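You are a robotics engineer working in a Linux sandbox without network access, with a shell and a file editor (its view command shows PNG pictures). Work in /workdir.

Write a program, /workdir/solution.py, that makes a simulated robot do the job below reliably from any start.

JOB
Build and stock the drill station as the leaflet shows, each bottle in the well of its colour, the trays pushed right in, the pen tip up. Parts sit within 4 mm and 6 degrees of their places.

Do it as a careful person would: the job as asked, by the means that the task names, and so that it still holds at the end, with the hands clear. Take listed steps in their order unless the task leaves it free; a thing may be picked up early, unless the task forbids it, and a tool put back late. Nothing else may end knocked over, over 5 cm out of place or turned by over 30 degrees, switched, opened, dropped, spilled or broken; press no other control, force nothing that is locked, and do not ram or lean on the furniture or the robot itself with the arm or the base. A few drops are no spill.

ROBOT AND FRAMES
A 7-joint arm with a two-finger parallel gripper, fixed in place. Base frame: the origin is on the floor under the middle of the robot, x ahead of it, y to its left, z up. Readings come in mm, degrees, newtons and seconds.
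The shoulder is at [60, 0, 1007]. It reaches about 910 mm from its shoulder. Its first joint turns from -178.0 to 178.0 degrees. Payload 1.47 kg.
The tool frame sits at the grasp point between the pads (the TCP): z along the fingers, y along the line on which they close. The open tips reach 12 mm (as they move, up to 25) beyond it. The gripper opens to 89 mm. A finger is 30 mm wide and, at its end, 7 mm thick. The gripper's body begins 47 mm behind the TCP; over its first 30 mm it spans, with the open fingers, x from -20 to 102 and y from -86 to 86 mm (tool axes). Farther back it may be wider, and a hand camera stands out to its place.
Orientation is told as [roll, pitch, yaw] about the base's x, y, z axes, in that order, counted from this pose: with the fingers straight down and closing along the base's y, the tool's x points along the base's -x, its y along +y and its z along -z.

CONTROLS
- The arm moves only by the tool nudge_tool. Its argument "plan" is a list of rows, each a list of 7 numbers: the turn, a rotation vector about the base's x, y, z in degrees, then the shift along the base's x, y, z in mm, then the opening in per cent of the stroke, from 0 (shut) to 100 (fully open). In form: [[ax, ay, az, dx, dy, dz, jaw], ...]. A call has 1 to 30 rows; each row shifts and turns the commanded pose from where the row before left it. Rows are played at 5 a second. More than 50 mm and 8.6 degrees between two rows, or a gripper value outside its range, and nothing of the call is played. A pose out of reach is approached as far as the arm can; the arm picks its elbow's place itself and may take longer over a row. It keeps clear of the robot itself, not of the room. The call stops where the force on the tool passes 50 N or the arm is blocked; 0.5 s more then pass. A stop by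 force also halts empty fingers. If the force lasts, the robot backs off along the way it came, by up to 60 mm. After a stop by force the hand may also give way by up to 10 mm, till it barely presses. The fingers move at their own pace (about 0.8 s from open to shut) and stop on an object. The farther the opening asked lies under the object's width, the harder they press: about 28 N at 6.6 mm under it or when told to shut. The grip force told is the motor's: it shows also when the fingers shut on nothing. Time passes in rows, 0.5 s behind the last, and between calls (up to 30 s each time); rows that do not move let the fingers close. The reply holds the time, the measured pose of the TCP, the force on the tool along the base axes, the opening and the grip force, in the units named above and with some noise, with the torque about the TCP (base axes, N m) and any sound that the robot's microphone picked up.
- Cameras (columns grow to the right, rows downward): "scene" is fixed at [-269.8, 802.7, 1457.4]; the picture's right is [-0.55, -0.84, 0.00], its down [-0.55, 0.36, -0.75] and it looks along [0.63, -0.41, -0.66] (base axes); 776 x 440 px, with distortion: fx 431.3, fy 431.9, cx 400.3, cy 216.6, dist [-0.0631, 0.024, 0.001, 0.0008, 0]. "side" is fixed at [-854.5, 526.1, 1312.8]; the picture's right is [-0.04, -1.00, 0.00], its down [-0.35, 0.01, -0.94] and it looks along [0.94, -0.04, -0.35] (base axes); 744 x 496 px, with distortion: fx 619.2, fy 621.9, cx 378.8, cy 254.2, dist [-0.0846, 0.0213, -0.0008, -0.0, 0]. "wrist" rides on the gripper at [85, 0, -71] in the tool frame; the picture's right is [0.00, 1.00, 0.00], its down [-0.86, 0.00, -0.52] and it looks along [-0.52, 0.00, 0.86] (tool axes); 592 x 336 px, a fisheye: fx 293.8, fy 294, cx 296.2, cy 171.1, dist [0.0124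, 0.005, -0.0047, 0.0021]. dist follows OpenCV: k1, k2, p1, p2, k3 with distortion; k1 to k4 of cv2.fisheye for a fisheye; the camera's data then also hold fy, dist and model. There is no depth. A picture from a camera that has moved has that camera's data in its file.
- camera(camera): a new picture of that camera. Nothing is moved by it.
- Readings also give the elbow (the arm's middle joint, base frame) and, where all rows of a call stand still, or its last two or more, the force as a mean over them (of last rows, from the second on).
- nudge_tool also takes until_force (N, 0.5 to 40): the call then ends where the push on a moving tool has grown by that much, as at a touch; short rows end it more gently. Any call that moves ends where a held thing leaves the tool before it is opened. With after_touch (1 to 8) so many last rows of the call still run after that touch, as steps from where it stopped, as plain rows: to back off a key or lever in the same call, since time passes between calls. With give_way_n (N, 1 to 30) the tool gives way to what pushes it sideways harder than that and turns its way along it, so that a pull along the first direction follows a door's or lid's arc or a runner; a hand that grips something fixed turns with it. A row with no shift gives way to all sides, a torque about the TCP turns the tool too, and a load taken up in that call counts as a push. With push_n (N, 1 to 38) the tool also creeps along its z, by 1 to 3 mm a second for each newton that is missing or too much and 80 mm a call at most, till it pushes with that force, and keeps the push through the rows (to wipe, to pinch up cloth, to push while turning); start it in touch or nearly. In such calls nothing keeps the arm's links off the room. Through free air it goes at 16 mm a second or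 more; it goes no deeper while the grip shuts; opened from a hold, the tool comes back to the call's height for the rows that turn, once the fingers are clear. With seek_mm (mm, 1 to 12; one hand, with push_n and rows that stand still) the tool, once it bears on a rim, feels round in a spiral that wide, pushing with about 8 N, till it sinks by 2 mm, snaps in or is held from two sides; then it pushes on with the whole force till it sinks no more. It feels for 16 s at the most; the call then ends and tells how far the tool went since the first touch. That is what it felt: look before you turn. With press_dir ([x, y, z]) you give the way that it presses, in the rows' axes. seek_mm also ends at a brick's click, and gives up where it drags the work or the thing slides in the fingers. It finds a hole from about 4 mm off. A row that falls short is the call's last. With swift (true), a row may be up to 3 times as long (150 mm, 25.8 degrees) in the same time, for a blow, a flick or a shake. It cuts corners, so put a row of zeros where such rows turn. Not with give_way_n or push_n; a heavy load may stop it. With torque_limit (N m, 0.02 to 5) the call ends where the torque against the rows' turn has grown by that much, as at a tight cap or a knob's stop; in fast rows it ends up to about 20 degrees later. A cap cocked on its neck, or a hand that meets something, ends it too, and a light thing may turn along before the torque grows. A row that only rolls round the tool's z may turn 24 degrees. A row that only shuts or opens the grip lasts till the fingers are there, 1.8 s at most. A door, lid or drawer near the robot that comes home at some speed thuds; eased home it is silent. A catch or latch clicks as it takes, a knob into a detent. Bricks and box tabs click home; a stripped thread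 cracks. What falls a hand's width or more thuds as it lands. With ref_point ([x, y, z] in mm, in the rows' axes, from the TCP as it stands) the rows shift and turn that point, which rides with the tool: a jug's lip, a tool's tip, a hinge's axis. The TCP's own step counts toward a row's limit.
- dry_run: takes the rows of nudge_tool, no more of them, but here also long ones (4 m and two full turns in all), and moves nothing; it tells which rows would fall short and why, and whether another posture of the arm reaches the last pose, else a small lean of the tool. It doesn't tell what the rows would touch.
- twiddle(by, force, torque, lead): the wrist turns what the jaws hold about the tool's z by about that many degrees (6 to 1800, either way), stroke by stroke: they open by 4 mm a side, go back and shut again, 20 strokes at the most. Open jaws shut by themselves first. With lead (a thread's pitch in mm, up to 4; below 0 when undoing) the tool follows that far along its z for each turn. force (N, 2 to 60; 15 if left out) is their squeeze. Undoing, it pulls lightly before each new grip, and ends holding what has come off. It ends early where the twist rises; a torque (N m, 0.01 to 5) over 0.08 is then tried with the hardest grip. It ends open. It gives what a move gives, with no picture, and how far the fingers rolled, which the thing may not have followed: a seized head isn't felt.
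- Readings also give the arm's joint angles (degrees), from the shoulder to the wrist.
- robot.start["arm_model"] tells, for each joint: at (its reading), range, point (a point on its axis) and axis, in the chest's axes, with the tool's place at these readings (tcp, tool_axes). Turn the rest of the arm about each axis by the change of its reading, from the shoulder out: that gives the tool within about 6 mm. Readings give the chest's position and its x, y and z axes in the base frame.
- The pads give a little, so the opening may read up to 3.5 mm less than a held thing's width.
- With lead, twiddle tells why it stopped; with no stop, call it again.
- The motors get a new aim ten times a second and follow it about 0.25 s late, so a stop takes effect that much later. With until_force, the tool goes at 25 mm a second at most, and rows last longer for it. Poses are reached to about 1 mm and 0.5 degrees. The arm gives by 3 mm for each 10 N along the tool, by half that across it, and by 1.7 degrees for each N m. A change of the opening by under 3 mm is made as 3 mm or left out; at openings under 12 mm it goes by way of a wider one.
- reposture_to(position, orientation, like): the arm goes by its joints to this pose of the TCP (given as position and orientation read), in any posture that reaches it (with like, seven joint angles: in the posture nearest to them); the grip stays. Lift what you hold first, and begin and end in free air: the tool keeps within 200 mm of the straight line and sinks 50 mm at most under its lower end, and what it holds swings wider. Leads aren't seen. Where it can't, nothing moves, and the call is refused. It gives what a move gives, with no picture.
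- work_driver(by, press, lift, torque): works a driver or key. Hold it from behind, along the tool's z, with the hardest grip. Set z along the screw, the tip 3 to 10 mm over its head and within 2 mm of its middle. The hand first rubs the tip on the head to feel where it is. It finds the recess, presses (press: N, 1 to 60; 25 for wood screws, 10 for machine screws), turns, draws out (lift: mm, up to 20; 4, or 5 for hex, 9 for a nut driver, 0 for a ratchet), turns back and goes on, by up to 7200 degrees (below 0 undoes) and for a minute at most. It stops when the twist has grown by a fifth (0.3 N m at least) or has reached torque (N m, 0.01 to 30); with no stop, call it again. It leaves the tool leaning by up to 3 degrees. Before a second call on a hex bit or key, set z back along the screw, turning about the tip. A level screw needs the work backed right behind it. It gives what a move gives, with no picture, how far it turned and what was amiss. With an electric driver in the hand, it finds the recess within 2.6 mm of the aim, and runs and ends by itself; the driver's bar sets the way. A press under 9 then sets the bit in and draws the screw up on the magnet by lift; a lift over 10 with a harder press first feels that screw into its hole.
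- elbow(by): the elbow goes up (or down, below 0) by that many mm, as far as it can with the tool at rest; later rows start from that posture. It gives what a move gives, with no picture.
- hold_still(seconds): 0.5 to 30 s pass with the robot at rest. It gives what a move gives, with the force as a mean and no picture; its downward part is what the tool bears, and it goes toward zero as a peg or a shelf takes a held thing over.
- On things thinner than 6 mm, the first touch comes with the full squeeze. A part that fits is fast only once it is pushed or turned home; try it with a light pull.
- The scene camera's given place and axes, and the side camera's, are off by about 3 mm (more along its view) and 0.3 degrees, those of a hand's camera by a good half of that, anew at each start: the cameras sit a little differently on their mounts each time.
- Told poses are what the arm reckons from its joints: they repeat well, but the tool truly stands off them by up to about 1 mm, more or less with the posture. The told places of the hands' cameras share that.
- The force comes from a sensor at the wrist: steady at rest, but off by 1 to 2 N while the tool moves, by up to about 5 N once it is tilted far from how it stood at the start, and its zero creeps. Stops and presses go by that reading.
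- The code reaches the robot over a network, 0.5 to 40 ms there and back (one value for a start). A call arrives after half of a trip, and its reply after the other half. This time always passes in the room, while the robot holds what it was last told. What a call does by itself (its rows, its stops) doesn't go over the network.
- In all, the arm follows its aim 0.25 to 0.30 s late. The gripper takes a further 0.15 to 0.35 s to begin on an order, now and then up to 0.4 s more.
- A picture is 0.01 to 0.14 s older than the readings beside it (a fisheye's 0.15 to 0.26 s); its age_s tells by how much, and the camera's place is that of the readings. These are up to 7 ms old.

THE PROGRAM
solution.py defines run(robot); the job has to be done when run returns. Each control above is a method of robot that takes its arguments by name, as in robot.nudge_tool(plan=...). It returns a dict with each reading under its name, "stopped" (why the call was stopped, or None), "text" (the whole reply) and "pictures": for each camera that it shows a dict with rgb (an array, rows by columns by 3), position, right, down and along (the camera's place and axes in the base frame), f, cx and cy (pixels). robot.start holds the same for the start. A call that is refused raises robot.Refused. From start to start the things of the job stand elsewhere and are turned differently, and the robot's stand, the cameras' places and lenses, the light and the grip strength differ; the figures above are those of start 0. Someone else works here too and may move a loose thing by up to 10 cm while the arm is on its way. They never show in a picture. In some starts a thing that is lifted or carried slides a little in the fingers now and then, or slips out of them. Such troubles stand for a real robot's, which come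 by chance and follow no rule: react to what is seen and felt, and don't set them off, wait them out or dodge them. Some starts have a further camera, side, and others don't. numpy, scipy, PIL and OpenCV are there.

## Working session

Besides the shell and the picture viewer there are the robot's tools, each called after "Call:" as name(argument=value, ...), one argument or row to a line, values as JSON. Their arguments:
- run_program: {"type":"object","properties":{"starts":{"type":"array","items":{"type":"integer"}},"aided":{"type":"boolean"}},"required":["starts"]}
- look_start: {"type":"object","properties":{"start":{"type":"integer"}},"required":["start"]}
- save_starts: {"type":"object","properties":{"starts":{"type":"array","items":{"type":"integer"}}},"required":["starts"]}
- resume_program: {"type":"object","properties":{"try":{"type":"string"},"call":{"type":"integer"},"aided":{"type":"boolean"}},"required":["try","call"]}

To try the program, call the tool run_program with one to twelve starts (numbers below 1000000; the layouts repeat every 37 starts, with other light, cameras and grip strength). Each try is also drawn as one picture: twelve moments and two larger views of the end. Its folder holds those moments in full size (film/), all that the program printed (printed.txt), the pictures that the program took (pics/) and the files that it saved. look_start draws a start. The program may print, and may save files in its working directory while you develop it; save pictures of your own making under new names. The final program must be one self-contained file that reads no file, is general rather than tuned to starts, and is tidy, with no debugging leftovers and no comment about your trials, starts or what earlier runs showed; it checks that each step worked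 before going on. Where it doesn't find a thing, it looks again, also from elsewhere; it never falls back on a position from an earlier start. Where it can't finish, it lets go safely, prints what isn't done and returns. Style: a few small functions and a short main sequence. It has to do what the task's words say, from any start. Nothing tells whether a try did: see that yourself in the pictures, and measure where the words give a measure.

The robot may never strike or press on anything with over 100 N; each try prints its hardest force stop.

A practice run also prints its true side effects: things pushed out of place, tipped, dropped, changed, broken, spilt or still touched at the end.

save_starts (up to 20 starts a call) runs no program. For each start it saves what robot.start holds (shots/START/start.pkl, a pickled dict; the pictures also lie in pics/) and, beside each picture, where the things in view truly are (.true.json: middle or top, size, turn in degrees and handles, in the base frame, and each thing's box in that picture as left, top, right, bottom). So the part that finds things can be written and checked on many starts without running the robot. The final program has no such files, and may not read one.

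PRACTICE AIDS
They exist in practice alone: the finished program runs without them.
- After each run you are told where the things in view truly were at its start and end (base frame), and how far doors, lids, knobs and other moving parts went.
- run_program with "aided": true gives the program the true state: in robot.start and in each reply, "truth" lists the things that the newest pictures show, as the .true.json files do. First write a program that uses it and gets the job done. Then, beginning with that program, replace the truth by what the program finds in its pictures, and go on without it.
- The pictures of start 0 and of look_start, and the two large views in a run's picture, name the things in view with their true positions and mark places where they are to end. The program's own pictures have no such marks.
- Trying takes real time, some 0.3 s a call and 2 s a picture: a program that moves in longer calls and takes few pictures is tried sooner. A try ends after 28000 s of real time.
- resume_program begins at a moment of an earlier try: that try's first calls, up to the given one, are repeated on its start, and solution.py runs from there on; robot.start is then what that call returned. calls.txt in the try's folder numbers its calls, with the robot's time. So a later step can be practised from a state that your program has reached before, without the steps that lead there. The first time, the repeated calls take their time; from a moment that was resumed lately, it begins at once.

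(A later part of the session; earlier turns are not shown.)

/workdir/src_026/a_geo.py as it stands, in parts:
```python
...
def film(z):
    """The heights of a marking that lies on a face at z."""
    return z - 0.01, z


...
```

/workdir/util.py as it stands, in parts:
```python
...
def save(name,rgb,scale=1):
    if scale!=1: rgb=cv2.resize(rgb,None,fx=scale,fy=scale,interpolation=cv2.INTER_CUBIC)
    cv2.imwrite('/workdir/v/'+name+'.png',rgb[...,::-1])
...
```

```bash
cd /workdir && cat src/g_job.py src/z_debug.py; cat build.py lg.sh
```

```text
# ---------------------------------------------------------------- handling

TIPPING = 30.0      # a tray that stands out less than this lies safely on its rails
PROBES = np.vstack([(0, 0), circle(1.3, count=6), circle(2.6, count=6)[:, ::-1]])


def take(bench, part, plan):
    """Goes over the part, makes sure of its place, grips it and lifts it."""
    arm, grip, way = bench.arm, plan.grip, plan.taking
    arm.grip(way.opening)
    bench.travel(way.hover, plan.start)
    for height in (32, 6):
        pose, score = settle(part, part.pose, [bench.snap()], bench.scene(part), (5, 5, 1), 0.15)
        if score < CONFIRMED or norm((carry(pose, part.middle) - carry(part.pose, part.middle))[:2]) > 6:
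            part.mirages.append(carry(part.pose, part.middle))
            raise Setback(f"the {part.name} is not where it was")
        part.pose, tool = pose, pose @ grip.tool
        arm.align(shift(z=arm.aim[2, 3] - tool[2, 3]) @ tool)
        if arm.glide(shift(z=height) @ tool, 4, until_force=5):
            raise Fumbled(f"the fingers met something at the {part.name}")
    if arm.glide(tool, 1, until_force=3) and arm.tool[2, 3] - tool[2, 3] > 4:
        raise Fumbled(f"the fingers met something at the {part.name}")
    arm.grip(0)
    if not -4.5 < arm.opening - grip.width < 2:
        raise Fumbled(f"the fingers missed the {part.name}")
    astray = carry(inv(arm.tool), tool[:3, 3]) * (1, 0, 1)
    bench.held, bench.hold = part, shift(*astray) @ inv(grip.tool)
    bench.check(arm.advance(20 * UP, 3))
    bench.check(arm.glide(shift(z=way.rise) @ tool))


def rake(bench, part):
    """Draws a part that the fingers cannot get round into the open, with their tips behind it or on its top."""
    arm, (way, bite, stroke) = bench.arm, Planner(bench, part).raking()
    bench.travel(way.hover, way.postures[0][1])
    arm.grip(0)
    arm.align(way.hover)
    if not arm.glide(shift(z=10) @ way.tool, 5, until_force=4) and arm.advance(-26 * UP, 1, until_force=3):
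        arm.advance(-bite * UP)
        arm.advance(stroke, 3, until_force=10)
    arm.advance(way.rise * UP, 10)
    part.lose(carry(part.pose, part.middle) + stroke)


def regauge(bench, view):
    """Measures how the part sits in the fingers; it may have slid or swivelled between the pads."""
    arm, part, scene = bench.arm, bench.held, bench.scene()
    tips, expected = arm.tool @ shift(z=tip_reach(arm.opening) - 6), arm.tool @ bench.hold
    hollow = any(mark.window for mark in part.marks)    # the edge of its floor is easily taken for its rim

    def tried(slide):
        pose, score = fit(part, tips @ slide @ inv(tips) @ expected, [view], scene, (3, 1, 3, 0.5, 4, 1.5), tips)
        offset, rotation = difference(tips, pose @ inv(expected) @ tips)
        if hollow:
            return pose, score - norm(offset) / 50 - norm(rotation) / 200 - 0.3 * overspill(part, pose, view)
        return pose, score - norm(offset / (50, 50, 50 if offset[2] > 0 else 250)) - norm(rotation) / 100

    pose, merit = tried(np.eye(4))
    slides = [] if hollow else [shift(*-drop * tips[2, :3] * (1, 0, 1)) for drop in range(3, 22, 3)]
    if merit < 0.7:
        slides += [turn(y=sign * swivel) for swivel in (3.5, 7, 10, 14, 22) for sign in (-1, 1)]
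        slides += [shift(x, 0, z) for radius in (5, 10) for x, z in circle(radius, count=8)]
    pose, _ = max([(pose, max(merit + (0.03 if hollow else 0.07), 0.3)), *map(tried, slides)], key=score_of)
    if agreement(part, pose, [view], scene) > CONFIRMED:
        bench.hold = inv(arm.tool) @ pose


def line_up(bench, plan):
    """Takes a picture of the held part and the base; raises if the plan no longer fits them."""
    view, middle = bench.snap(), bench.base.pose[:3, 3]
    bench.check_load()
    regauge(bench, view)
    if not track_base(bench, [view]) and plan.seat.final:
        track_base(bench, bench.look(middle, 330) + bench.look(middle, 330, 30, 35), lost=True)
        raise Setback("the base is not where it was")
    offset, rotation = difference(plan.grip.tool, inv(bench.hold))
    if norm(offset) > 4.5 or norm(rotation) > 4:
        raise Setback(f"the {bench.held.name} has shifted in the fingers")


class Lane:
    """The hand's last straight way, on which it brings a part into its seat."""

    def __init__(self, bench, plan):
        self.arm, self.seat, self.axes = bench.arm, plan.seat, bench.base.pose[:3, :3]
        self.home, self.out = bench.base.pose @ plan.goal @ inv(bench.hold), self.axes @ plan.seat.way_out

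    def at(self, distance, aside=(0, 0)):
        return shift(*self.axes @ (self.seat.short_by(distance) + (*aside, 0))) @ self.home

    def to_go(self):
        return (self.arm.tool[:3, 3] - self.home[:3, 3]) @ self.out

    def press(self, distance, stride, force):
        """Goes on from where the hand is till so much is left to go; tells whether a touch stopped it."""
        return self.arm.advance((distance - self.to_go()) * self.out, stride, until_force=force)

    def enter(self):
        """Goes to the lane's mouth: over it first, then down."""
        mouth = self.at(self.seat.depth + 8)
        return (self.arm.glide(shift(z=self.arm.aim[2, 3] - mouth[2, 3]) @ mouth)
                or self.arm.glide(mouth, 5, until_force=6))

    def lower_in(self):
        """Lowers the part into its hole; where it bears on the rim, tries again a little to each side."""
        arm, depth = self.arm, self.seat.depth
        for aside in PROBES:
            arm.align(self.at(depth + 3, aside))
            if not (self.press(depth - 4.5, 0.7, 3) and self.press(depth - 4.5, 0.7, 3)):
                if self.press(-3, 1, 5) and self.to_go() > 2.5:
                    self.press(-3, 1, 8)
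                return self.to_go() < depth / 2
            if arm.opening < 2.5:
                break
        return False

    def slide_in(self):
        """Slides the part most of the way in over its rails, and lowers it onto them."""
        arm, depth = self.arm, self.seat.depth
        for aside in (0, -1, 1, -2, 2):
            arm.align(self.at(depth + 4, (aside, 0)))
            if not (self.press(depth - 10, 1, 3) and self.press(depth - 10, 1, 3)) or arm.opening < 2.5:
                break
        for stride, force in ((4, 3), (2, 5)):
            if 15 < self.to_go() < depth - 6:
                self.press(10, stride, force)
        if self.to_go() < TIPPING:
            arm.advance(-(self.seat.ride + 2) * UP, 0.5, until_force=2)
        return self.to_go() < TIPPING

    def sound(self):
        """Feels for the rim beside the hole; tells how much lower the part hangs than it was thought to."""
        self.arm.align(self.at(self.seat.depth + 28, (4, 4)))
        return self.to_go() - self.seat.depth if self.press(self.seat.depth - 6, 1, 3) else 0.0

    def push_home(self, end):
        """Pushes a tray right in with a corner of the shut fingers, till its handle ends at this point."""
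        arm, room = self.arm, min(self.to_go(), TIPPING) + 14
        corners = carry(self.at(0), np.array([(x, 0, tip_reach(0)) for x in span(30)]))
        self.home = shift(*end - min(corners, key=self.out.dot)) @ self.home
        arm.advance((room - self.to_go()) * self.out, 8)
        arm.grip(0)
        if arm.opening > 2.5:
            return arm.grip(arm.opening + 10)
        if not arm.glide(self.at(room - 4), 2, until_force=3):
            arm.align(arm.aim)
            if not (self.press(1, 1.5, 4) and self.press(1, 1.5, 4)):
                arm.align(self.at(0))

    def leave(self, rise):
        self.arm.advance(25 * self.out, 8)
        self.arm.advance(self.out * (60, 60, 0) + max(rise - 25 * self.out[2], 0) * UP)


def deliver(bench, plan):
    """Carries the held part to the plan's seat, puts it in and lets go."""
    arm, part, seat = bench.arm, bench.held, plan.seat
    bench.travel(plan.placing.hover, plan.end)
    line_up(bench, plan)
    lane = Lane(bench, plan)
    stopped = lane.enter()
    bench.check(lane.to_go() > seat.depth + 28 and stopped)
    if seat.depth and not stopped:
        line_up(bench, plan)
        lane = Lane(bench, plan)
    if not seat.depth:
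        lane.press(-12, 1, 3)
    elif stopped or not (lane.slide_in() if seat.ride else lane.lower_in()):
        arm.advance((seat.depth + 8 + 20 * (not seat.ride) - lane.to_go()) * lane.out, 5)
        bench.check_load()
        if not seat.ride:
            sag = lane.sound()
            bench.hold = inv(arm.tool) @ shift(z=-sag) @ arm.tool @ bench.hold
        raise Setback(f"the {part.name} does not go in")
    bench.check_load()
    part.pose, bench.held = arm.tool @ bench.hold, None
    arm.grip(plan.placing.opening)
    if seat.ride:
        part.pose = bench.base.pose @ plan.goal
        lane.push_home(carry(part.pose, HANDLE_END))
    lane.leave(plan.placing.rise)
    if seat.final:
        bench.fitted.append(part)
    else:
        part.lose()


def push_again(bench, plan):
    """Comes back to a tray that still stands out."""
    lane = Lane(bench, plan)
    bench.arm.grip(0)
    bench.travel(plan.placing.hover, plan.end)
    bench.check(lane.enter())
    lane.push_home(carry(bench.base.pose @ plan.goal, HANDLE_END))
    lane.leave(plan.placing.rise)


def misfit(bench, part, seat, views):
    """How far the views show the part off its seat, 1 being the tolerance; None if they do not show it there."""
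    goal = min((bench.base.pose @ pose for pose in alike(part, seat.pose)), key=lambda pose: norm(pose - part.pose))
    guesses = [goal] + [shift(*bench.base.pose[:3, :3] @ seat.way_out * short) @ goal for short in (6, 12)]
    pose, score = best_fit(part, guesses, views, bench.scene(part), (3, 3, 2, 2, 2, 3), 0.7 if seat.ride else 0.5)
    if score < (SEEN + CONFIRMED) / 2:
        return None
    part.pose = pose
    return max(norm(carry(pose, part.middle) - carry(goal, part.middle)) / 4, norm(difference(goal, pose)[1]) / 6)


def confirm(bench, part, seat):
    """Like misfit, by a look from where the hand is and, if that leaves a doubt, from elsewhere."""
    views, off = [], None
    for how in (None, (230, 0, 40), (230, 120, 25), (230, -120, 25)):
        if off is None or off > 0.8:
            views = (views[1:] + bench.look(carry(part.pose, part.middle), *how)) if how else [bench.snap()]
            track_base(bench, views)
            off = misfit(bench, part, seat, views)
    return off


def recover(bench, part):
    """After a setback, brings the hand into free air; a part that it does not hold has to be looked for."""
    arm = bench.arm
    if bench.held and arm.opening < 2.5:
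        bench.held = None
        part.lose(arm.tool[:3, 3])
    elif not bench.held and part.pose is not None and part not in bench.fitted:
        part.lose()
    if not bench.held:
        arm.grip(max(arm.jaw, arm.opening + 10))
    arm.advance(max(bench.table[2, 3] + 190 - arm.tool[2, 3], 0) * UP, 10)


def seated(bench, part, plan):
    """Checks a part that was just put in; one that is off its seat or found elsewhere has to be taken again."""
    off, put = confirm(bench, part, plan.seat), part.pose
    if plan.seat.ride and off is not None and off > 0.8:
        push_again(bench, plan)
        off = confirm(bench, part, plan.seat)
        if off is not None and off > 1.3:
            print(f"the {part.name} may not be right in")
            return True
    if off is None and not find_again(bench, part.lose()):
        print(f"the {part.name} went in, but cannot be seen there")
        part.pose, off = put, 0
    if off is None or off > 1.3:
        bench.fitted.remove(part)
    return part in bench.fitted


def assemble(bench, part, seat):
    """Brings one part into its seat, trying again after a setback; tells whether it is there."""
    fumbles = retries = 0
    for _ in range(30):
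        try:
            if part in bench.fitted:
                if seated(bench, part, plan):
                    return True
            elif bench.held:
                deliver(bench, plan := Planner(bench, part).onward(bench.hold, [plan.seat] if retries < 5 else []))
            elif part.pose is None and not find_again(bench, part):
                return False
            elif fumbles < 2 and (plan := Planner(bench, part).move(seat)):
                retries = 0
                take(bench, part, plan)
                deliver(bench, plan)
            else:
                fumbles = 0
                rake(bench, part)
        except Setback as setback:
            print(setback)
            fumbles, retries = fumbles + isinstance(setback, Fumbled), retries + 1
            recover(bench, part)
            if part in bench.fitted and retries > 3:
                break
    return part in bench.fitted


def put_down(bench):
    """Lets go of what the hand still holds: at a free place, or else straight below."""
    try:
        deliver(bench, Planner(bench, bench.held).onward(bench.hold, []))
    except Setback:
        bench.arm.advance(-400 * UP, 10, until_force=4)
        bench.arm.grip(bench.arm.opening + 15)
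        bench.arm.advance(100 * UP)


def leaflet_steps():
    """The parts with their seats, in the leaflet's order."""
    steps = [(bottle_part(colour), Seat(shift(*well, -WELL_DEPTH), WELL_DEPTH)) for colour, well in WELLS.items()]
    steps += [(side_part("left side"), Seat(shift(-SIDE_X, TOWER_Y), TAB)),
              (side_part("right side"), Seat(shift(SIDE_X, TOWER_Y) @ turn(z=180), TAB)),
              (back_part(), Seat(shift(0, BACK_Y), TAB)),
              (roof_part(), Seat(shift(0, TOWER_Y, TOWER_HEIGHT), 8))]
    steps += [(tray_part(colour), Seat(shift(0, BACK_Y - 4, top), 97, (0, -1, 0), 3))
              for colour, top in RAIL_TOPS.items()]
    return steps + [(pen_part(), Seat(shift(*PEN_HOLE, -2.5), TAB)),
                    (pot_part(), Seat(shift(0, TOWER_Y, TOWER_HEIGHT + 8), 12))]


def build(bench, steps):
    for part, seat in steps:
        if not assemble(bench, part, seat):
            raise Setback(f"giving up at the {part.name}")
    bench.arm.advance(60 * UP)


def run(robot):
    bench, steps = Bench(robot), leaflet_steps()
    parts = [part for part, _ in steps]
    try:
        survey(bench, parts)
        build(bench, steps)
    except Setback as setback:
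        print(setback)
        if bench.held:
            put_down(bench)
    print("not done:", ", ".join(part.name for part in parts if part not in bench.fitted) or "nothing")




# ================= development hooks
import pickle, sys, traceback
_L = open("log.txt", "w"); _S = []; _B = [None]; _T = [0.0]
def log(*a):
    _L.write("%6.1f " % _T[0] + " ".join(str(x) for x in a) + "\n"); _L.flush()
def r1(v, n=1): return np.round(np.asarray(v, float), n).tolist()
def loc(P):
    b = _B[0].base.pose
    return r1((inv(b) @ P)[:3, 3]) if b is not None else r1(P[:3, 3])
_note = Arm.note
def note(self, reply, aim=None):
    _T[0] = reply["time_s"]; self.reply = reply; self.force = reply["force"]
    t = reply["text"]
    for line in t.split("\n"):
        if any(k in line.lower() for k in ("sound", "heard", "thud", "click", "seek", "short", "left the")): log("   TEXT", line[:250])
    return _note(self, reply, aim)
Arm.note = note
def _wrap_move(name):
    f = getattr(Arm, name)
    def g(self, *a, **k):
        before = self.tool
        r = f(self, *a, **k)
        tool = a[0] if name == "glide" else (a[1] if len(a) > 1 else None)
        e = difference(inv(_B[0].base.pose) @ tool, inv(_B[0].base.pose) @ self.tool) if tool is not None else ([], [])
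        log("  ", name, loc(self.tool), "err", r1(e[0]), r1(e[1]), "F", r1(self.force), "w", self.opening,
            "J" + str(r1(self.joints, 0)) + (" dJ %.0f" % abs(self.joints - a[0]).max()) if name == "swing" else "J%d,%d" % (self.joints[4], self.joints[6]), k.get("until_force", ""), (r or "").replace("stopped in row", "STOP")[:60].split(": the force on the tool changed")[0])
        return r
    setattr(Arm, name, g)
_wrap_move("glide"); _wrap_move("swing")
_grip = Arm.grip
def grip(self, o):
    _grip(self, o); log("   grip", round(o, 1), "->", self.opening, self.reply["grasp_force"], "F", r1(self.force))
Arm.grip = grip
_init = Bench.__init__
def init(self, robot):
    _init(self, robot); _B[0] = self
    pickle.dump({k: robot.start[k] for k in ("arm_model", "chest position")}, open("start.pkl", "wb"))
Bench.__init__ = init
_snap = Bench.snap
def snap(self):
    v = _snap(self); v.n = len(_S)
    _S.append(dict(tool=self.arm.tool, opening=self.arm.opening, mount=self.mount, balance=self.balance, held=self.held and self.held.name, hold=self.hold,
                   poses={t.name: t.pose for t in self.things}, cam={k: x for k, x in v.lens.items() if k != "rgb"}, fits=[], why=sys._getframe(1).f_code.co_name))
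    pickle.dump(_S, open("states.pkl", "wb"))
    return v
Bench.snap = snap
_fit = fit
def fit(part, guess, views, *a, **k):
    pose, score = _fit(part, guess, views, *a, **k)
    who = sys._getframe(1).f_code.co_name
    if who == "best_fit": who = sys._getframe(2).f_code.co_name
    if who not in ("search", "settle", "grounded", "calibrate", "<listcomp>", "<genexpr>", "<lambda>") and hasattr(views[0], "n"):
        b = _B[0].base.pose; d = difference(inv(b) @ guess @ shift(*part.middle), inv(b) @ pose @ shift(*part.middle))
        if who != "tried" or sys._getframe(2).f_code.co_name == "regauge" and (not _S[views[-1].n]["fits"] or score > max(f[3] for f in _S[views[-1].n]["fits"]) + .03): log(" fit", who, part.name, "pic", views[-1].n, "score %.2f" % score, "d", r1(d[0]), r1(d[1]))
        _S[views[-1].n]["fits"].append((part.name, guess, pose, score))
    return pose, score
_settle = settle
def settle(part, guess, views, *a, **k):
    pose, score = _settle(part, guess, views, *a, **k)
    if sys._getframe(1).f_code.co_name == "take":
        b = _B[0].base.pose; d = difference(inv(b) @ guess @ shift(*part.middle), inv(b) @ pose @ shift(*part.middle))
        log(" fit take", part.name, "pic", views[-1].n, "score %.2f" % score, "d", r1(d[0]), r1(d[1]))
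        _S[views[-1].n]["fits"].append((part.name, guess, pose, score))
    return pose, score
_search = Bench.search
def search(self, part, views, *a, **k):
    r = _search(self, part, views, *a, **k)
    log(" search", part.name, len(views), r and (loc(part.pose), "yaw %.0f tilt %.1f score %.2f" % (np.degrees(np.arctan2(*(inv(self.base.pose) @ part.pose)[1::-1, 1])) - 90,
        angle(part.pose[:3, 2], np.array([0, 0, 1.])), agreement(part, part.pose, views, self.scene(part)))))
    return r
Bench.search = search
_move = Planner.move
def move(self, seat):
    p = _move(self, seat); part = self.part
    if p: log("PLAN", part.name, "" if p.seat is seat else "PARK" + str(r1(p.goal[:3, 3], 0)) + "up%.1f" % p.goal[2, 2], "lean %.0f/%.0f cost %.1f w %.1f" % (lean(p.taking.tool), lean(p.placing.tool), p.cost, p.grip.width), r1(p.start, 0), r1(p.end, 0))
    else: log("PLAN none", part.name)
    return p
Planner.move = move
_onward = Planner.onward
def onward(self, hold, seats):
    p = _onward(self, hold, seats)
    log("ONWARD", "final" if p.seat.final else "PARK", r1(p.goal[:3, 3]), "lean %.0f" % lean(p.placing.tool))
    return p
Planner.onward = onward
_raking = Planner.raking
def raking(self):
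    r = _raking(self); log("RAKE", self.part.name, loc(r[0].tool), r[1], r1(self.station[:3, :3].T @ r[2])); return r
Planner.raking = raking
_misfit = misfit
def misfit(bench, part, seat, views):
    r = _misfit(bench, part, seat, views); log("MISFIT", part.name, r and round(r, 2), loc(part.pose)); return r
_call = None
_run0 = run
def run(robot):
    class Spy:
        def __getattr__(self, k): return getattr(robot, k)
        def camera(self, **k):
            r = robot.camera(**k); T = r.get("truth") or []; _TR.append(T); pickle.dump(_TR, open("truth.pkl", "wb")); return r
    _run0(Spy())
_TR = []
for _n in ("lower_in", "slide_in"):
    def _g(self, f=getattr(Lane, _n), n=_n):
        t = _T[0]; r = f(self); log("INSERT", n, r, "to go %.1f" % self.to_go(), "took %.0f" % (_T[0] - t)); return r
    setattr(Lane, _n, _g)
_sb = Setback.__init__
def sb(self, *a):
    _sb(self, *a); log("SETBACK", *a)
Setback.__init__ = sb
_run = run
def run(robot):
    try:
        _run(robot)
    except Exception:
        log(traceback.format_exc()); print(traceback.format_exc()[-600:])
    b = _B[0]
    for t in b.things:
        if t.pose is not None: log("END", t.name, loc(t.pose))
    log("BASE", r1(b.base.pose[:3, 3]))
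    pickle.dump(_S, open("states.pkl", "wb"))
import glob,sys
fs=sorted(glob.glob('/workdir/src/[a-y]_*.py'))+(['/workdir/src/z_debug.py'] if 'dev' in sys.argv else [])+[a for a in sys.argv[1:] if a.endswith('.py')]
s=''.join(open(f).read() for f in fs).rstrip()+'\n'
open('/workdir/solution.py','w').write(s); compile(s,'s','exec'); print(len(s.splitlines()),'lines')
#!/bin/bash
# lg.sh run from to
awk -v a=$2 -v b=$3 '$1+0>=a && $1+0<=b && $1 ~ /^[0-9.]+$/ && $2!="END"' runs/$1/log.txt | sed -E 's/, /,/g; s/\.0([],])/\1/g; s/ +/ /g' | cut -c1-${4:-170}
```

```bash
cd /workdir && cat > ends.py <<'E'
import sys,glob
from PIL import Image, ImageDraw
runs=sys.argv[1:]
W,H=640,400
ims=[]
for r in runs:
    im=Image.open(f'runs/{r}/film.png').convert('RGB')
    ims.append((r,im))
print(ims[0][1].size)
sheet=Image.new('RGB',(W*3,H*((len(ims)+2)//3)))
for i,(r,im) in enumerate(ims):
    c=im.crop((640,600,1280,1000)); ImageDraw.Draw(c).text((4,380),r,fill=(255,0,0))
    sheet.paste(c,(W*(i%3),H*(i//3)))
sheet.save('a.png')
E
python ends.py $(ls runs | grep ^026_); grep -n -E "SETBACK|search|PLAN|ONWARD|INSERT|MISFIT" runs/026_start25/log.txt | grep -n -A40 "back" | sed -n 1,90p | cut -c1-200
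```

```text
(1280, 1000)
11:21:  38.5  search back 9 ([333.9, 6.9, 0.2], 'yaw -185 tilt 0.0 score 0.80')
12-22:  38.5  search red bottle 9 ([-418.0, -77.8, -16.0], 'yaw 3 tilt 0.0 score 0.79')
13-23:  38.5  search orange bottle 9 ([403.0, -123.3, -16.0], 'yaw -179 tilt 0.0 score 0.74')
14-24:  38.5  search yellow bottle 9 ([-388.6, 76.3, -16.0], 'yaw 2 tilt 0.0 score 0.84')
15-25:  38.5  search green bottle 9 ([315.6, -169.9, -16.0], 'yaw -180 tilt 0.0 score 0.74')
16-26:  38.5  search teal bottle 9 ([-391.9, -141.8, -16.0], 'yaw -181 tilt 0.0 score 0.77')
17-27:  38.5  search blue bottle 9 ([421.5, -38.3, -7.7], 'yaw -5 tilt 90.0 score 0.63')
18-28:  38.5  search purple bottle 9 ([315.3, -91.6, -16.0], 'yaw -179 tilt 0.0 score 0.77')
19-29:  38.5  search pink bottle 9 ([-370.4, 12.4, -16.0], 'yaw -181 tilt 0.0 score 0.81')
20-30:  38.5  search wax pot 9 ([392.2, -216.9, -16.0], 'yaw -179 tilt 0.0 score 0.79')
21-31:  38.5  search pen 9 ([393.4, 1.7, -0.1], 'yaw -4 tilt 0.0 score 0.59')
22-32:  38.5 PLAN red bottle  lean 0/0 cost 0.4 w 28.6 [86.0, 28.0, -0.0, 92.0, -0.0, 60.0, 3.0] [55.0, 22.0, -0.0, 101.0, -0.0, 57.0, 5.0]
23-62: 111.2 INSERT lower_in True to go 0.1 took 8
24-68: 115.6 MISFIT red bottle 0.11 [-121.2, 2.3, -16.2]
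25-69: 115.6 PLAN orange bottle  lean 0/0 cost 0.9 w 28.6 [3.0, 38.0, -0.0, 76.0, -0.0, 66.0, -33.0] [51.0, 21.0, -0.0, 102.0, -0.0, 57.0, -59.0]
26-109: 172.1 INSERT lower_in True to go 0.2 took 7
27-115: 176.5 MISFIT orange bottle 0.21 [-75.5, 2.3, -15.3]
28-116: 176.5 PLAN yellow bottle  lean 15/15 cost 4.1 w 28.6 [76.0, 40.0, 0.0, 78.0, 2.0, 48.0, -6.0] [36.0, 15.0, -0.0, 116.0, -0.0, 34.0, 1.0]
29-150: 227.6 INSERT lower_in True to go 0.7 took 9
30-156: 232.8 MISFIT yellow bottle 0.15 [76.0, 1.5, -15.7]
31-157: 232.8 PLAN green bottle  lean 0/0 cost 0.6 w 28.6 [5.0, 19.0, -0.0, 106.0, -0.0, 56.0, -44.0] [31.0, 27.0, -0.0, 93.0, -0.0, 60.0, -79.0]
32-191: 279.2 INSERT lower_in True to go 0.3 took 8
33-197: 283.6 MISFIT green bottle 0.17 [120.9, 2.6, -15.8]
34-198: 283.6 PLAN teal bottle  lean 0/0 cost 0.3 w 28.6 [88.0, 15.0, 0.0, 111.0, -0.0, 54.0, 9.0] [56.0, 14.0, 0.0, 113.0, -0.0, 53.0, 6.0]
35-228: 327.2 INSERT lower_in True to go 0.1 took 8
36-234: 331.6 MISFIT teal bottle 0.13 [-120.9, -42.6, -16.2]
37-235: 331.6 PLAN blue bottle PARK[5.0, -108.0, -8.0]up0.0 lean 15/0 cost 9.6 w 28.6 [-0.0, 54.0, 3.0, 58.0, 10.0, 58.0, 41.0] [36.0, 8.0, 0.0, 127.0, -0.0, 45.0, 76.0]
38-279: 420.0  search blue bottle 3 ([4.7, -108.2, -7.7], 'yaw -1 tilt 90.0 score 0.61')
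39-280: 420.0 PLAN blue bottle  lean 35/55 cost 14.5 w 28.6 [19.0, 20.0, 2.0, 113.0, 32.0, 69.0, 44.0] [8.0, 30.0, 14.0, 122.0, -100.0, -47.0, 36.0]
40-287: 435.2 SETBACK the blue bottle is not where it was
41-294: 451.4  search blue bottle 3 ([56.3, -112.3, -7.7], 'yaw -2 tilt 90.0 score 0.63')
42-295: 451.4 PLAN blue bottle  lean 45/45 cost 14.7 w 28.6 [9.0, 29.0, 3.0, 102.0, 34.0, 81.0, -141.0] [36.0, 4.0, 4.0, 136.0, 75.0, 37.0, 62.0]
43-325: 503.9 INSERT lower_in True to go 0.9 took 8
44-331: 508.3 MISFIT blue bottle 0.17 [-76.3, -43.2, -15.5]
45-332: 508.3 PLAN purple bottle  lean 0/0 cost 0.7 w 28.6 [10.0, 30.0, -0.0, 89.0, -0.0, 61.0, 34.0] [34.0, 17.0, -0.0, 109.0, -0.0, 55.0, -1.0]
46-368: 555.3 INSERT lower_in True to go 0.1 took 10
47-374: 559.7 MISFIT purple bottle 0.11 [75.8, -42.6, -16.1]
48-375: 559.7 PLAN pink bottle  lean 0/0 cost 3.2 w 28.6 [78.0, 39.0, -0.0, 75.0, -0.0, 67.0, -31.0] [30.0, 19.0, -0.0, 105.0, -0.0, 56.0, -65.0]
49-411: 608.6 INSERT lower_in True to go 0.5 took 8
50-417: 613.0 MISFIT pink bottle 0.26 [121.1, -43.8, -15.3]
51-418: 613.0 PLAN left side  lean 0/0 cost 2.3 w 8.0 [20.0, 42.0, -0.0, 66.0, 0.0, 72.0, -25.0] [46.0, 18.0, -0.0, 103.0, -0.0, 59.0, -4.0]
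--
57:505: 708.4 PLAN back  lean 20/20 cost 5.3 w 6.0 [23.0, 41.0, -4.0, 72.0, -18.0, 61.0, 74.0] [53.0, 26.0, -2.0, 79.0, -20.0, 76.0, 96.0]
58:521: 728.6 SETBACK the back slipped out of the fingers
59:528: 743.7  search back 3 ([208.2, 32.5, 12.0], 'yaw -6 tilt 29.5 score 0.57')
60:529: 743.7 PLAN back  lean 2/30 cost 9.0 w 6.0 [22.0, 46.0, -0.0, 58.0, -1.0, 78.0, 68.0] [58.0, 27.0, -3.0, 79.0, -29.0, 78.0, 103.0]
61:540: 787.0 SETBACK the fingers missed the back
62:547: 803.8  search back 3 ([269.2, -5.3, -4.8], 'yaw -125 tilt 89.1 score 0.84')
63:548: 803.8 PLAN none back
64:562: 861.5  search back 3 ([254.7, -43.5, -2.5], 'yaw -184 tilt 88.9 score 0.78')
65:563: 861.5 PLAN back PARK[334.0, 7.0, 0.0]up1.0 lean 40/55 cost 26.8 w 56.0 [42.0, 38.0, -3.0, 97.0, 122.0, -37.0, -40.0] [-20.0, 31.0, 35.0, 107.0, 81.0, 15.0, 65.0]
66-629: 976.9 INSERT lower_in False to go 12.5 took 74
67:633: 987.3 SETBACK the back does not go in
68-635: 990.0 ONWARD PARK [333.7, 6.8, 0.0] lean 55
69-682:1071.9 INSERT lower_in False to go 12.6 took 75
70:686:1080.7 SETBACK the back does not go in
71-688:1083.5 ONWARD PARK [333.7, 6.8, 0.0] lean 55
72-735:1163.4 INSERT lower_in False to go 12.5 took 72
73:739:1172.2 SETBACK the back does not go in
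74-741:1175.0 ONWARD PARK [333.7, 6.8, 0.0] lean 56
75-788:1252.4 INSERT lower_in False to go 12.7 took 70
76:792:1262.7 SETBACK the back does not go in
77-794:1265.5 ONWARD PARK [333.7, 6.8, 0.0] lean 57
78-841:1336.1 INSERT lower_in False to go 12.8 took 63
79:845:1346.6 SETBACK the back does not go in
80-847:1349.3 ONWARD PARK [332.2, 13.1, 0.2] lean 58
81-886:1416.7 INSERT lower_in True to go -0.2 took 60
82:895:1433.9  search back 3 ([333.7, 11.0, -0.0], 'yaw -186 tilt 0.0 score 0.73')
83:896:1433.9 PLAN back  lean 20/20 cost 5.6 w 6.0 [23.0, 40.0, -3.0, 70.0, -18.0, 63.0, 73.0] [53.0, 26.0, -2.0, 80.0, -20.0, 76.0, 97.0]
84-929:1480.6 INSERT lower_in True to go -2.1 took 8
85:935:1485.5 MISFIT back 0.18 [-0.1, 44.4, 0.1]
86-936:1485.5 PLAN roof  lean 0/0 cost 2.5 w 44.0 [12.0, 9.0, 0.0, 131.0, -0.0, 40.0, -38.0] [43.0, 17.0, -0.0, 100.0, -0.0, 63.0, -67.0]
87-967:1529.2 INSERT lower_in True to go 1.1 took 7
88-973:1533.6 MISFIT roof 0.2 [-0.1, -7.6, 94.2]
89-974:1533.6 PLAN blue tray  lean 15/15 cost 11.3 w 13.8 [57.0, 22.0, 9.0, 119.0, -19.0, 26.0, -146.0] [110.0, -61.0, -63.0, 148.0, -61.0, 65.0, -146.0]
90-1009:1583.2 INSERT slide_in True to go 9.5 took 12
91-1023:1598.8 MISFIT blue tray 0.16 [0.7, 41.4, 10.1]
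92-1024:1598.8 PLAN pink tray  lean 15/15 cost 8.2 w 13.8 [88.0, 7.0, -4.0, 139.0, -22.0, 23.0, 56.0] [40.0, -24.0, -2.0, 153.0, 4.0, 37.0, -14.0]
93-1056:1649.1 INSERT slide_in True to go 10.4 took 13
94-1070:1663.8 MISFIT pink tray 0.3 [0.1, 39.8, 31.0]
95-1071:1663.8 PLAN yellow tray  lean 15/15 cost 7.1 w 13.8 [79.0, 27.0, -4.0, 110.0, -11.0, 30.0, 37.0] [40.0, -24.0, -2.0, 154.0, 4.0, 36.0, -14.0]
96-1105:1711.5 INSERT slide_in True to go 10.4 took 11
97-1117:1726.4 MISFIT yellow tray 0.2 [0.0, 41.6, 51.9]
98-1118:1726.4 PLAN teal tray  lean 15/15 cost 10.3 w 13.8 [44.0, 3.0, 1.0, 132.0, 19.0, 51.0, -117.0] [40.0, -24.0, -2.0, 154.0, 4.0, 35.0, -15.0]
99-1146:1770.5 INSERT slide_in True to go 9.1 took 12
100-1160:1786.0 MISFIT teal tray None [-0.0, 41.0, 73.0]
101-1167:1790.1 MISFIT teal tray 0.35 [0.1, 42.4, 73.0]
102-1168:1790.1 PLAN pen  lean 15/15 cost 4.8 w 13.4 [10.0, 42.0, 0.0, 70.0, 2.0, 53.0, -7.0] [28.0, 34.0, 2.0, 79.0, 15.0, 69.0, -102.0]
103-1198:1840.0 INSERT lower_in True to go -1.3 took 10
104-1204:1845.7 MISFIT pen 0.12 [98.0, 44.0, -2.1]
```

View /workdir/runs/026_start25/film.png

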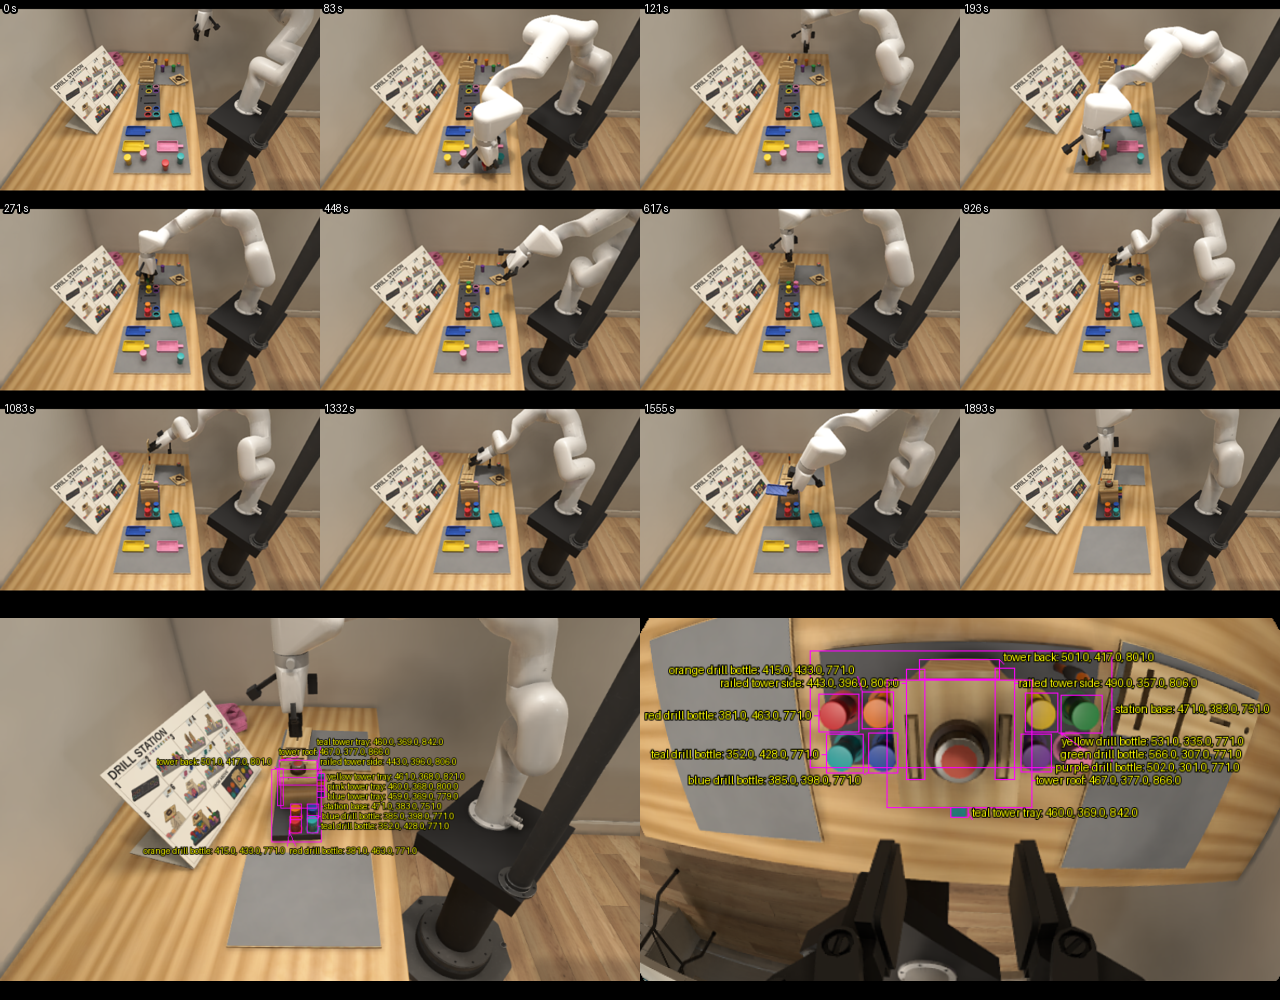

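```bash
cd /workdir && cat > ends.py <<'E'
import sys,glob
from PIL import Image, ImageDraw
runs=sys.argv[1:]
W,H=592,336
sheet=Image.new('RGB',(W*3,H*((len(runs)+2)//3)))
for i,r in enumerate(runs):
    f=sorted(glob.glob(f'runs/{r}/pics/*wrist.png'))[-1]
    c=Image.open(f).convert('RGB').resize((W,H)); ImageDraw.Draw(c).text((4,320),r,fill=(255,0,0))
    sheet.paste(c,(W*(i%3),H*(i//3)))
sheet.save('a.png')
E
python ends.py $(ls runs | grep ^026_); ./lg.sh 026_start25 700 905 150; ./lg.sh 026_start25 1790 1815 150
```

```text
 700.2 glide [33.8,-9,108.1] err [0.4,0.3,-0.7] [0,0,-0.2] F [-0.5,-0.4,-0.3] w 8.0 J0,-10 3 
 702.8 glide [33.8,-8.7,102.9] err [0.4,0.6,5] [0,0.1,-0.2] F [-0.8,-0.2,0.7] w 8.0 J0,-10 5 STOP 10
 704.6 glide [33.9,-8.4,102.9] err [0,0.3,5.7] [0,0,0] F [-1.1,-0.6,0.8] w 8.0 J0,-10 8 STOP 6
 704.6 INSERT lower_in True to go 2.7 took 9
 705.6 grip 18 -> 18.3 0.0 F [-1,-0.3,0.2]
 706.9 glide [33.8,-8.9,128.3] err [-0,-0.4,0.4] [0,0,0] F [-0.8,-0.4,0] w 18.3 J0,-10 
 707.7 glide [33.3,-9.6,150.6] err [-0.6,-1.2,-0.3] [0,0,0] F [-1.1,-0.3,0] w 18.3 J0,-10 
 708.4 fit track_base base pic 69 score 0.91 d [0.3,-0.2,-0] [-0,-0,0]
 708.4 fit misfit right side pic 69 score 0.88 d [-0.1,0.4,0.6] [-0,-0.1,-0.5]
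 708.4 MISFIT right side 0.18 [33,-7.7,0.6]
 708.4 PLAN back lean 20/20 cost 5.3 w 6.0 [23,41,-4,72,-18,61,74] [53,26,-2,79,-20,76,96]
 710.6 grip 22 -> 22.4 0.1 F [-1.1,-0.4,0.2]
 713.0 swing [325.4,7.9,152] err [0.1,0.4,0.4] [0.1,0.2,0] F [-0.9,-0.5,0.2] w 22.4 J[23,41,-4,71,-18,61,73] dJ 1 
 713.8 fit take back pic 70 score 0.86 d [-0.6,0.6,0.1] [0,-0,0.5]
 714.6 glide [325,8,152] err [0.2,-0.1,0.4] [0.1,0.1,0.2] F [-0.8,-0.4,0.2] w 22.4 J-17,72 
 715.9 glide [324.6,7.8,135.3] err [-0.1,-0.3,-0.4] [0,0.1,0.1] F [-0.7,-0.6,0] w 22.4 J-17,73 5 
 717.5 fit take back pic 71 score 0.85 d [0.6,0.1,-0.1] [-0,0,-0.2]
 718.3 glide [325.6,7.8,135.9] err [0.3,-0.3,0.2] [0.1,0.1,-0.1] F [-0.7,-0.6,0.2] w 22.4 J-17,73 
 720.2 glide [325.7,8.4,109.9] err [0.3,0.2,0.4] [0.1,0.1,-0.1] F [-0.9,-0.7,0.2] w 22.4 J-18,74 5 
 722.2 glide [325.8,8.1,103.6] err [0.4,-0.1,0.1] [0.1,0.1,-0.1] F [-0.9,-0.6,0.3] w 22.4 J-18,74 3 
 723.5 grip 0 -> 6.0 27.6 F [-0.9,-0.6,0.3]
 725.5 glide [326.1,8.2,123.8] err [0.7,0,0.3] [0.1,0.1,-0.1] F [-0.9,-0.4,-0.1] w 6.0 J-17,74 
 726.5 glide [324.4,8.2,152] err [-0.9,-0,0.5] [0.1,0.2,-0.1] F [-0.9,-0.5,-0.1] w 6.0 J-17,73 
 727.8 TEXT stopped: the held thing left the tool; the commanded pose is now the measured one
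 727.8 swing [292.7,20.9,166.7] err [] [] F [-1,-0.6,0.2] w 0.0 J[26,39,-4,71,-18,63,75] dJ 0 the held thing left the tool; the commanded pose is now 
 728.6 grip 0 -> 0.0 20.8 F [-0.9,-0.6,0.2]
 728.6 SETBACK the back slipped out of the fingers
 729.8 grip 10.0 -> 9.9 0.0 F [-1,-0.6,0.2]
 730.5 glide [292.5,20.8,168] err [-0.2,-0.1,0] [0,0.1,0] F [-1.1,-0.7,0.2] w 9.9 J-17,75 
 734.9 swing [258.7,27.4,182.6] err [0.2,0.4,0.5] [-0.2,-0.3,0.2] F [-0.9,-0.5,0.2] w 9.9 J[20,45,2,56,-2,80,-109] dJ 2 
 736.7 grip 89.0 -> 88.8 0.0 F [-0.8,-0.6,0.3]
 739.9 swing [221.4,-50.5,181.3] err [-0.1,-0.4,0.4] [0.2,-0,0.1] F [-0.8,-0.8,-0.3] w 88.8 J[22,6,-2,129,-5,9,-25] dJ 1 
 742.9 swing [317.2,11.8,183.4] err [-0.1,-0,0.1] [-0,-0.1,-0.2] F [-0.9,-0.6,0.3] w 88.8 J[16,43,-1,59,1,72,46] dJ 1 
 743.7 search back 3 ([208.2,32.5,12],'yaw -6 tilt 29.5 score 0.57')
 743.7 PLAN back lean 2/30 cost 9.0 w 6.0 [22,46,-0,58,-1,78,68] [58,27,-3,79,-29,78,103]
 775.2 grip 22 -> 22.0 0.0 F [-1,-0.6,0.4]
 776.4 swing [248.2,31.5,155.6] err [-0.2,0.5,-0.4] [-0.1,-0,-0] F [-0.6,-0.6,0.5] w 22.0 J[22,46,-0,58,-1,78,69] dJ 0 
 778.0 fit take back pic 75 score 0.50 d [-2.5,-0.6,0.1] [0,-0,0.3]
 778.8 glide [246.3,30.6,156.2] err [0.5,0.2,0.2] [0,-0,-0.2] F [-1,-0.5,0.5] w 22.0 J-1,68 
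 780.1 glide [246,30.2,140.1] err [0.2,-0.2,0.1] [0,-0,-0.2] F [-1.1,-0.7,0.7] w 22.0 J-1,68 5 
 780.9 fit take back pic 76 score 0.59 d [3.1,-0.9,-0.1] [0,0,0.3]
 781.7 glide [249,29.1,140] err [0.1,-0.5,-0] [0,-0,0] F [-1,-0.4,0.6] w 22.0 J-1,67 
 783.7 glide [249.2,29.7,114.5] err [0.3,0.1,0.6] [0,-0,0] F [-1,-0.6,0.3] w 22.0 J-1,67 5 
 785.6 glide [248.7,29.7,108.1] err [-0.2,0.1,0.2] [0,-0,0] F [-1,-0.5,0.5] w 22.0 J-1,68 3 
 787.0 grip 0 -> 0.0 22.5 F [-1,-0.4,0.5]
 787.0 SETBACK the fingers missed the back
 788.2 grip 10.0 -> 9.9 0.0 F [-1,-0.5,0.6]
 789.9 glide [248.8,29.8,168] err [-0.1,0.2,0.1] [0,-0,0] F [-0.7,-0.3,0.4] w 9.9 J-1,67 
 794.0 swing [194.1,36,182.1] err [0,0.1,0] [-0.1,0,0] F [-1,-0.6,0.5] w 9.9 J[26,38,0,67,-0,75,-104] dJ 0 
 795.8 grip 89.0 -> 88.3 0.0 F [-0.9,-0.6,0.6]
 799.0 swing [167.7,-48.1,182.7] err [0.2,-0.6,0.7] [0.2,-0.2,0.1] F [-0.8,-0.7,-0.1] w 88.3 J[30,2,-5,134,-5,8,-21] dJ 4 
 802.2 swing [262,35.2,181.6] err [-0.3,-0.6,-0.5] [-0.1,-0.1,-0.1] F [-1.1,-0.5,0.3] w 88.3 J[21,48,-1,50,0,82,51] dJ 1 
 803.8 search back 3 ([269.2,-5.3,-4.8],'yaw -125 tilt 89.1 score 0.84')
 803.8 PLAN none back
 803.8 RAKE back [222.8,6.1,26.5] 1.2 [-13.7,-37.6,0]
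 835.3 swing [222.3,6.5,74.8] err [-0.5,0.4,0.3] [0.1,-0,0] F [-1,-0.8,0.4] w 88.3 J[23,40,-0,82,0,58,89] dJ 0 
 837.0 grip 0 -> 0.0 22.4 F [-1,-0.6,0.3]
 837.8 glide [222.8,6.4,74.5] err [-0.1,0.3,0] [-0.1,0.3,-0.2] F [-1,-0.5,0.3] w 0.0 J0,88 
 840.0 glide [223.1,5.6,36.1] err [0.2,-0.5,-0.4] [-0.2,0.3,-0.2] F [-1,-0.7,0.6] w 0.0 J0,88 4 
 842.5 glide [223.1,6.6,30.1] err [0.3,0.5,19.6] [-0.1,0.3,-0.2] F [-0.9,-0.5,0.7] w 0.0 J0,88 3 STOP 10
 843.3 glide [223.2,6.8,30.1] err [0.1,0.2,1.2] [-0,-0.1,0] F [-1.3,-0.7,2.3] w 0.0 J0,88 
 846.6 glide [208.8,-31.2,29.9] err [-0.7,-0.2,1] [0,-0.1,0.1] F [0.1,-0.2,3.3] w 0.0 J0,88 10 
 848.2 glide [208.6,-31.8,76.6] err [-0.9,-0.7,-0.3] [0,-0.1,0.1] F [-0.9,-0.7,0.3] w 0.0 J0,88 
 852.8 swing [182,-33.4,182.6] err [-0.1,-0.1,0.5] [0.1,-0,0.1] F [-1,-0.5,0.3] w 0.0 J[24,22,1,91,-0,66,-105] dJ 1 
 854.5 grip 89.0 -> 88.3 0.1 F [-1,-0.6,0.3]
 857.8 swing [151.3,-114.1,181.6] err [-0.1,0.3,0] [0.1,-0.2,-0.2] F [-0.8,-1.1,-0.2] w 88.3 J[24,-9,-2,147,-10,7,-18] dJ 4 
 860.7 swing [250.1,-33,182.6] err [-0.2,0.3,0.5] [0.2,0.2,-0.3] F [-1.1,-1,0.5] w 88.3 J[19,30,-0,80,0,70,49] dJ 0 
 861.5 search back 3 ([254.7,-43.5,-2.5],'yaw -184 tilt 88.9 score 0.78')
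 861.5 PLAN back PARK[334,7,0]up1.0 lean 40/55 cost 26.8 w 56.0 [42,38,-3,97,122,-37,-40] [-20,31,35,107,81,15,65]
 868.0 grip 72 -> 71.5 0.2 F [-1.2,-0.7,0.4]
 870.1 swing [203.7,147.7,205.9] err [] [] F [-1.3,-1.2,-0.3] w 71.5 J[30,34,-1,89,60,16,5] dJ 1 
 872.0 swing [209,-48,81] err [-0.3,-0.2,-0.1] [0.3,-0,0.1] F [-1.2,-1.3,0.1] w 71.5 J[40,37,-1,98,119,-37,-38] dJ 3 
 872.8 fit take back pic 83 score 0.79 d [-0.2,0.2,-0.1] [0,-0,0.1]
 873.6 glide [209.3,-47.5,81.2] err [0.1,0,0.1] [0.1,-0.1,0.2] F [-0.9,-1.1,0.3] w 71.5 J119,-38 
 875.7 glide [209.2,-47.8,53.2] err [0.1,-0.3,0.2] [0.1,-0.1,0.2] F [-0.9,-1,0.2] w 71.5 J115,-32 5 
 876.5 fit take back pic 84 score 0.81 d [-0,-0.1,-0.1] [0,-0,0.2]
 877.3 glide [209.1,-47.8,53.3] err [-0,-0.1,0.3] [0.1,-0.1,-0.1] F [-0.9,-1,0.1] w 71.5 J115,-32 
 879.2 glide [209.4,-47.5,27.3] err [0.3,0.2,0.5] [0.1,-0.1,-0.1] F [-0.9,-1.1,0.2] w 71.5 J112,-27 5 
 881.2 glide [208.9,-47.2,21.2] err [-0.3,0.5,0.4] [0.1,-0.1,-0.1] F [-0.3,-0.7,1.3] w 71.3 J112,-26 3 
 883.1 grip 0 -> 56.0 27.4 F [-0.7,-1.1,0.2]
 885.1 glide [209.8,-47.9,41.4] err [0.7,-0.2,0.6] [0,0.1,-0.2] F [-0.8,-1.1,0] w 56.0 J114,-30 
 886.0 glide [209.2,-47.9,81.3] err [0,-0.2,0.5] [0,0.1,-0.1] F [-1.2,-0.9,-0.2] w 56.0 J118,-38 
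 887.0 swing [208.9,-48.1,111.3] err [] [] F [-0.8,-1,-0.2] w 56.0 J[36,35,4,96,121,-42,-43] dJ 0 
 888.3 swing [255.2,-25.7,113.4] err [] [] F [-1.2,-1.3,0] w 56.0 J[24,33,12,98,111,-30,-20] dJ 2 
 889.5 swing [290.8,-10.6,121.5] err [] [] F [-0.4,-0.9,-0.3] w 56.0 J[13,32,18,100,103,-18,2] dJ 1 
 891.5 swing [315.8,-3,137] err [] [] F [-0.4,-0.6,-0.4] w 56.0 J[4,30,21,102,96,-6,25] dJ 1 
 893.5 swing [328.8,-5.7,153.8] err [] [] F [-0.9,-1,-0.3] w 56.0 J[-7,28,27,105,85,6,50] dJ 1 
 894.7 swing [331.1,-17.4,171.2] err [] [] F [-0.9,-1.3,-0.3] w 56.0 J[-19,27,33,107,77,17,72] dJ 1 
 895.6 swing [331,-17.5,140.6] err [-0.4,0.2,-0.5] [0.1,0.2,-0.2] F [-1.3,-0.9,-0.7] w 56.0 J[-19,30,34,106,82,16,65] dJ 1 
 897.1 fit tried back pic 85 score 0.87 d [0.1,-0.3,-1.4] [-0.2,0,-0]
 897.1 fit track_base base pic 85 score 0.95 d [0.3,-2.3,-0] [-0,0,-0.5]
 898.0 glide [331.2,-18.4,141.1] err [-0.1,-0.4,-0] [-0.1,0.1,-0.1] F [-0.9,-1,-0.5] w 56.0 J83,63 
 901.6 glide [330.9,-17.7,67.6] err [-0.4,0.2,-0.2] [-0.2,0.2,-0.1] F [-0.9,-1,-0.3] w 56.0 J96,44 6 
 902.4 fit tried back pic 86 score 0.87 d [-0,0,-0.2] [0.3,-0,-0]
 902.4 fit track_base base pic 86 score 0.88 d [0.4,-0.4,-0] [-0,0,-0.2]
 903.2 glide [331.2,-18.6,63.2] err [-0.1,-0.6,0] [0.2,0.1,0.1] F [-1,-0.9,-0.4] w 56.0 J97,43 
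1790.1 fit track_base base pic 130 score 0.91 d [-0.4,-0.4,-0] [-0,-0,-0.1]
1790.1 fit misfit teal tray pic 130 score 0.68 d [-0.3,1.4,-0.1] [0.1,0,-0.3]
1790.1 fit misfit teal tray pic 130 score 0.19 d [-0,1.4,0] [-0,0,0.7]
1790.1 fit misfit teal tray pic 130 score 0.08 d [-0.8,-2.9,-0.2] [0.3,0,0.1]
1790.1 MISFIT teal tray 0.35 [0.1,42.4,73]
1790.1 PLAN pen lean 15/15 cost 4.8 w 13.4 [10,42,0,70,2,53,-7] [28,34,2,79,15,69,-102]
1792.9 grip 29.4 -> 28.8 0.0 F [-1,-0.1,0.1]
1795.5 swing [391,-3.4,153.7] err [0.6,-0.6,-0.1] [0.1,0,-0] F [-0.7,0.2,0.7] w 28.8 J[10,42,0,70,2,53,-7] dJ 0 
1797.0 fit take pen pic 131 score 0.65 d [-0.1,0.2,-0.1] [-0,0,0]
1797.8 glide [390.6,-3.2,153.4] err [0.3,-0.7,-0.4] [0.1,0,-0.1] F [-1.1,0.1,0.4] w 28.8 J2,-7 
1803.4 glide [390.5,-2.6,101.6] err [0.2,-0.1,-0.1] [-0.4,0.1,-0] F [-0.8,-0.2,0.6] w 28.8 J1,-6 5 
1805.0 fit take pen pic 132 score 0.68 d [0,-0.3,-0] [0,0,0.5]
1805.8 glide [390.8,-2.5,102.1] err [0.4,0.3,0.4] [-0.4,0,-0.1] F [-1.1,0,0.5] w 28.8 J1,-7 
1810.2 glide [391.2,-2.7,76.5] err [0.8,0.2,0.8] [-0.4,0,0.4] F [-1.1,0.2,0.4] w 28.8 J1,-8 5 
1812.2 glide [390.8,-2.4,69.8] err [0.3,0.4,0.1] [-0.4,0,0.4] F [-1.2,0,0.5] w 28.8 J1,-8 3 
1813.3 grip 0 -> 13.6 28.2 F [-1.1,0.1,0.2]
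```

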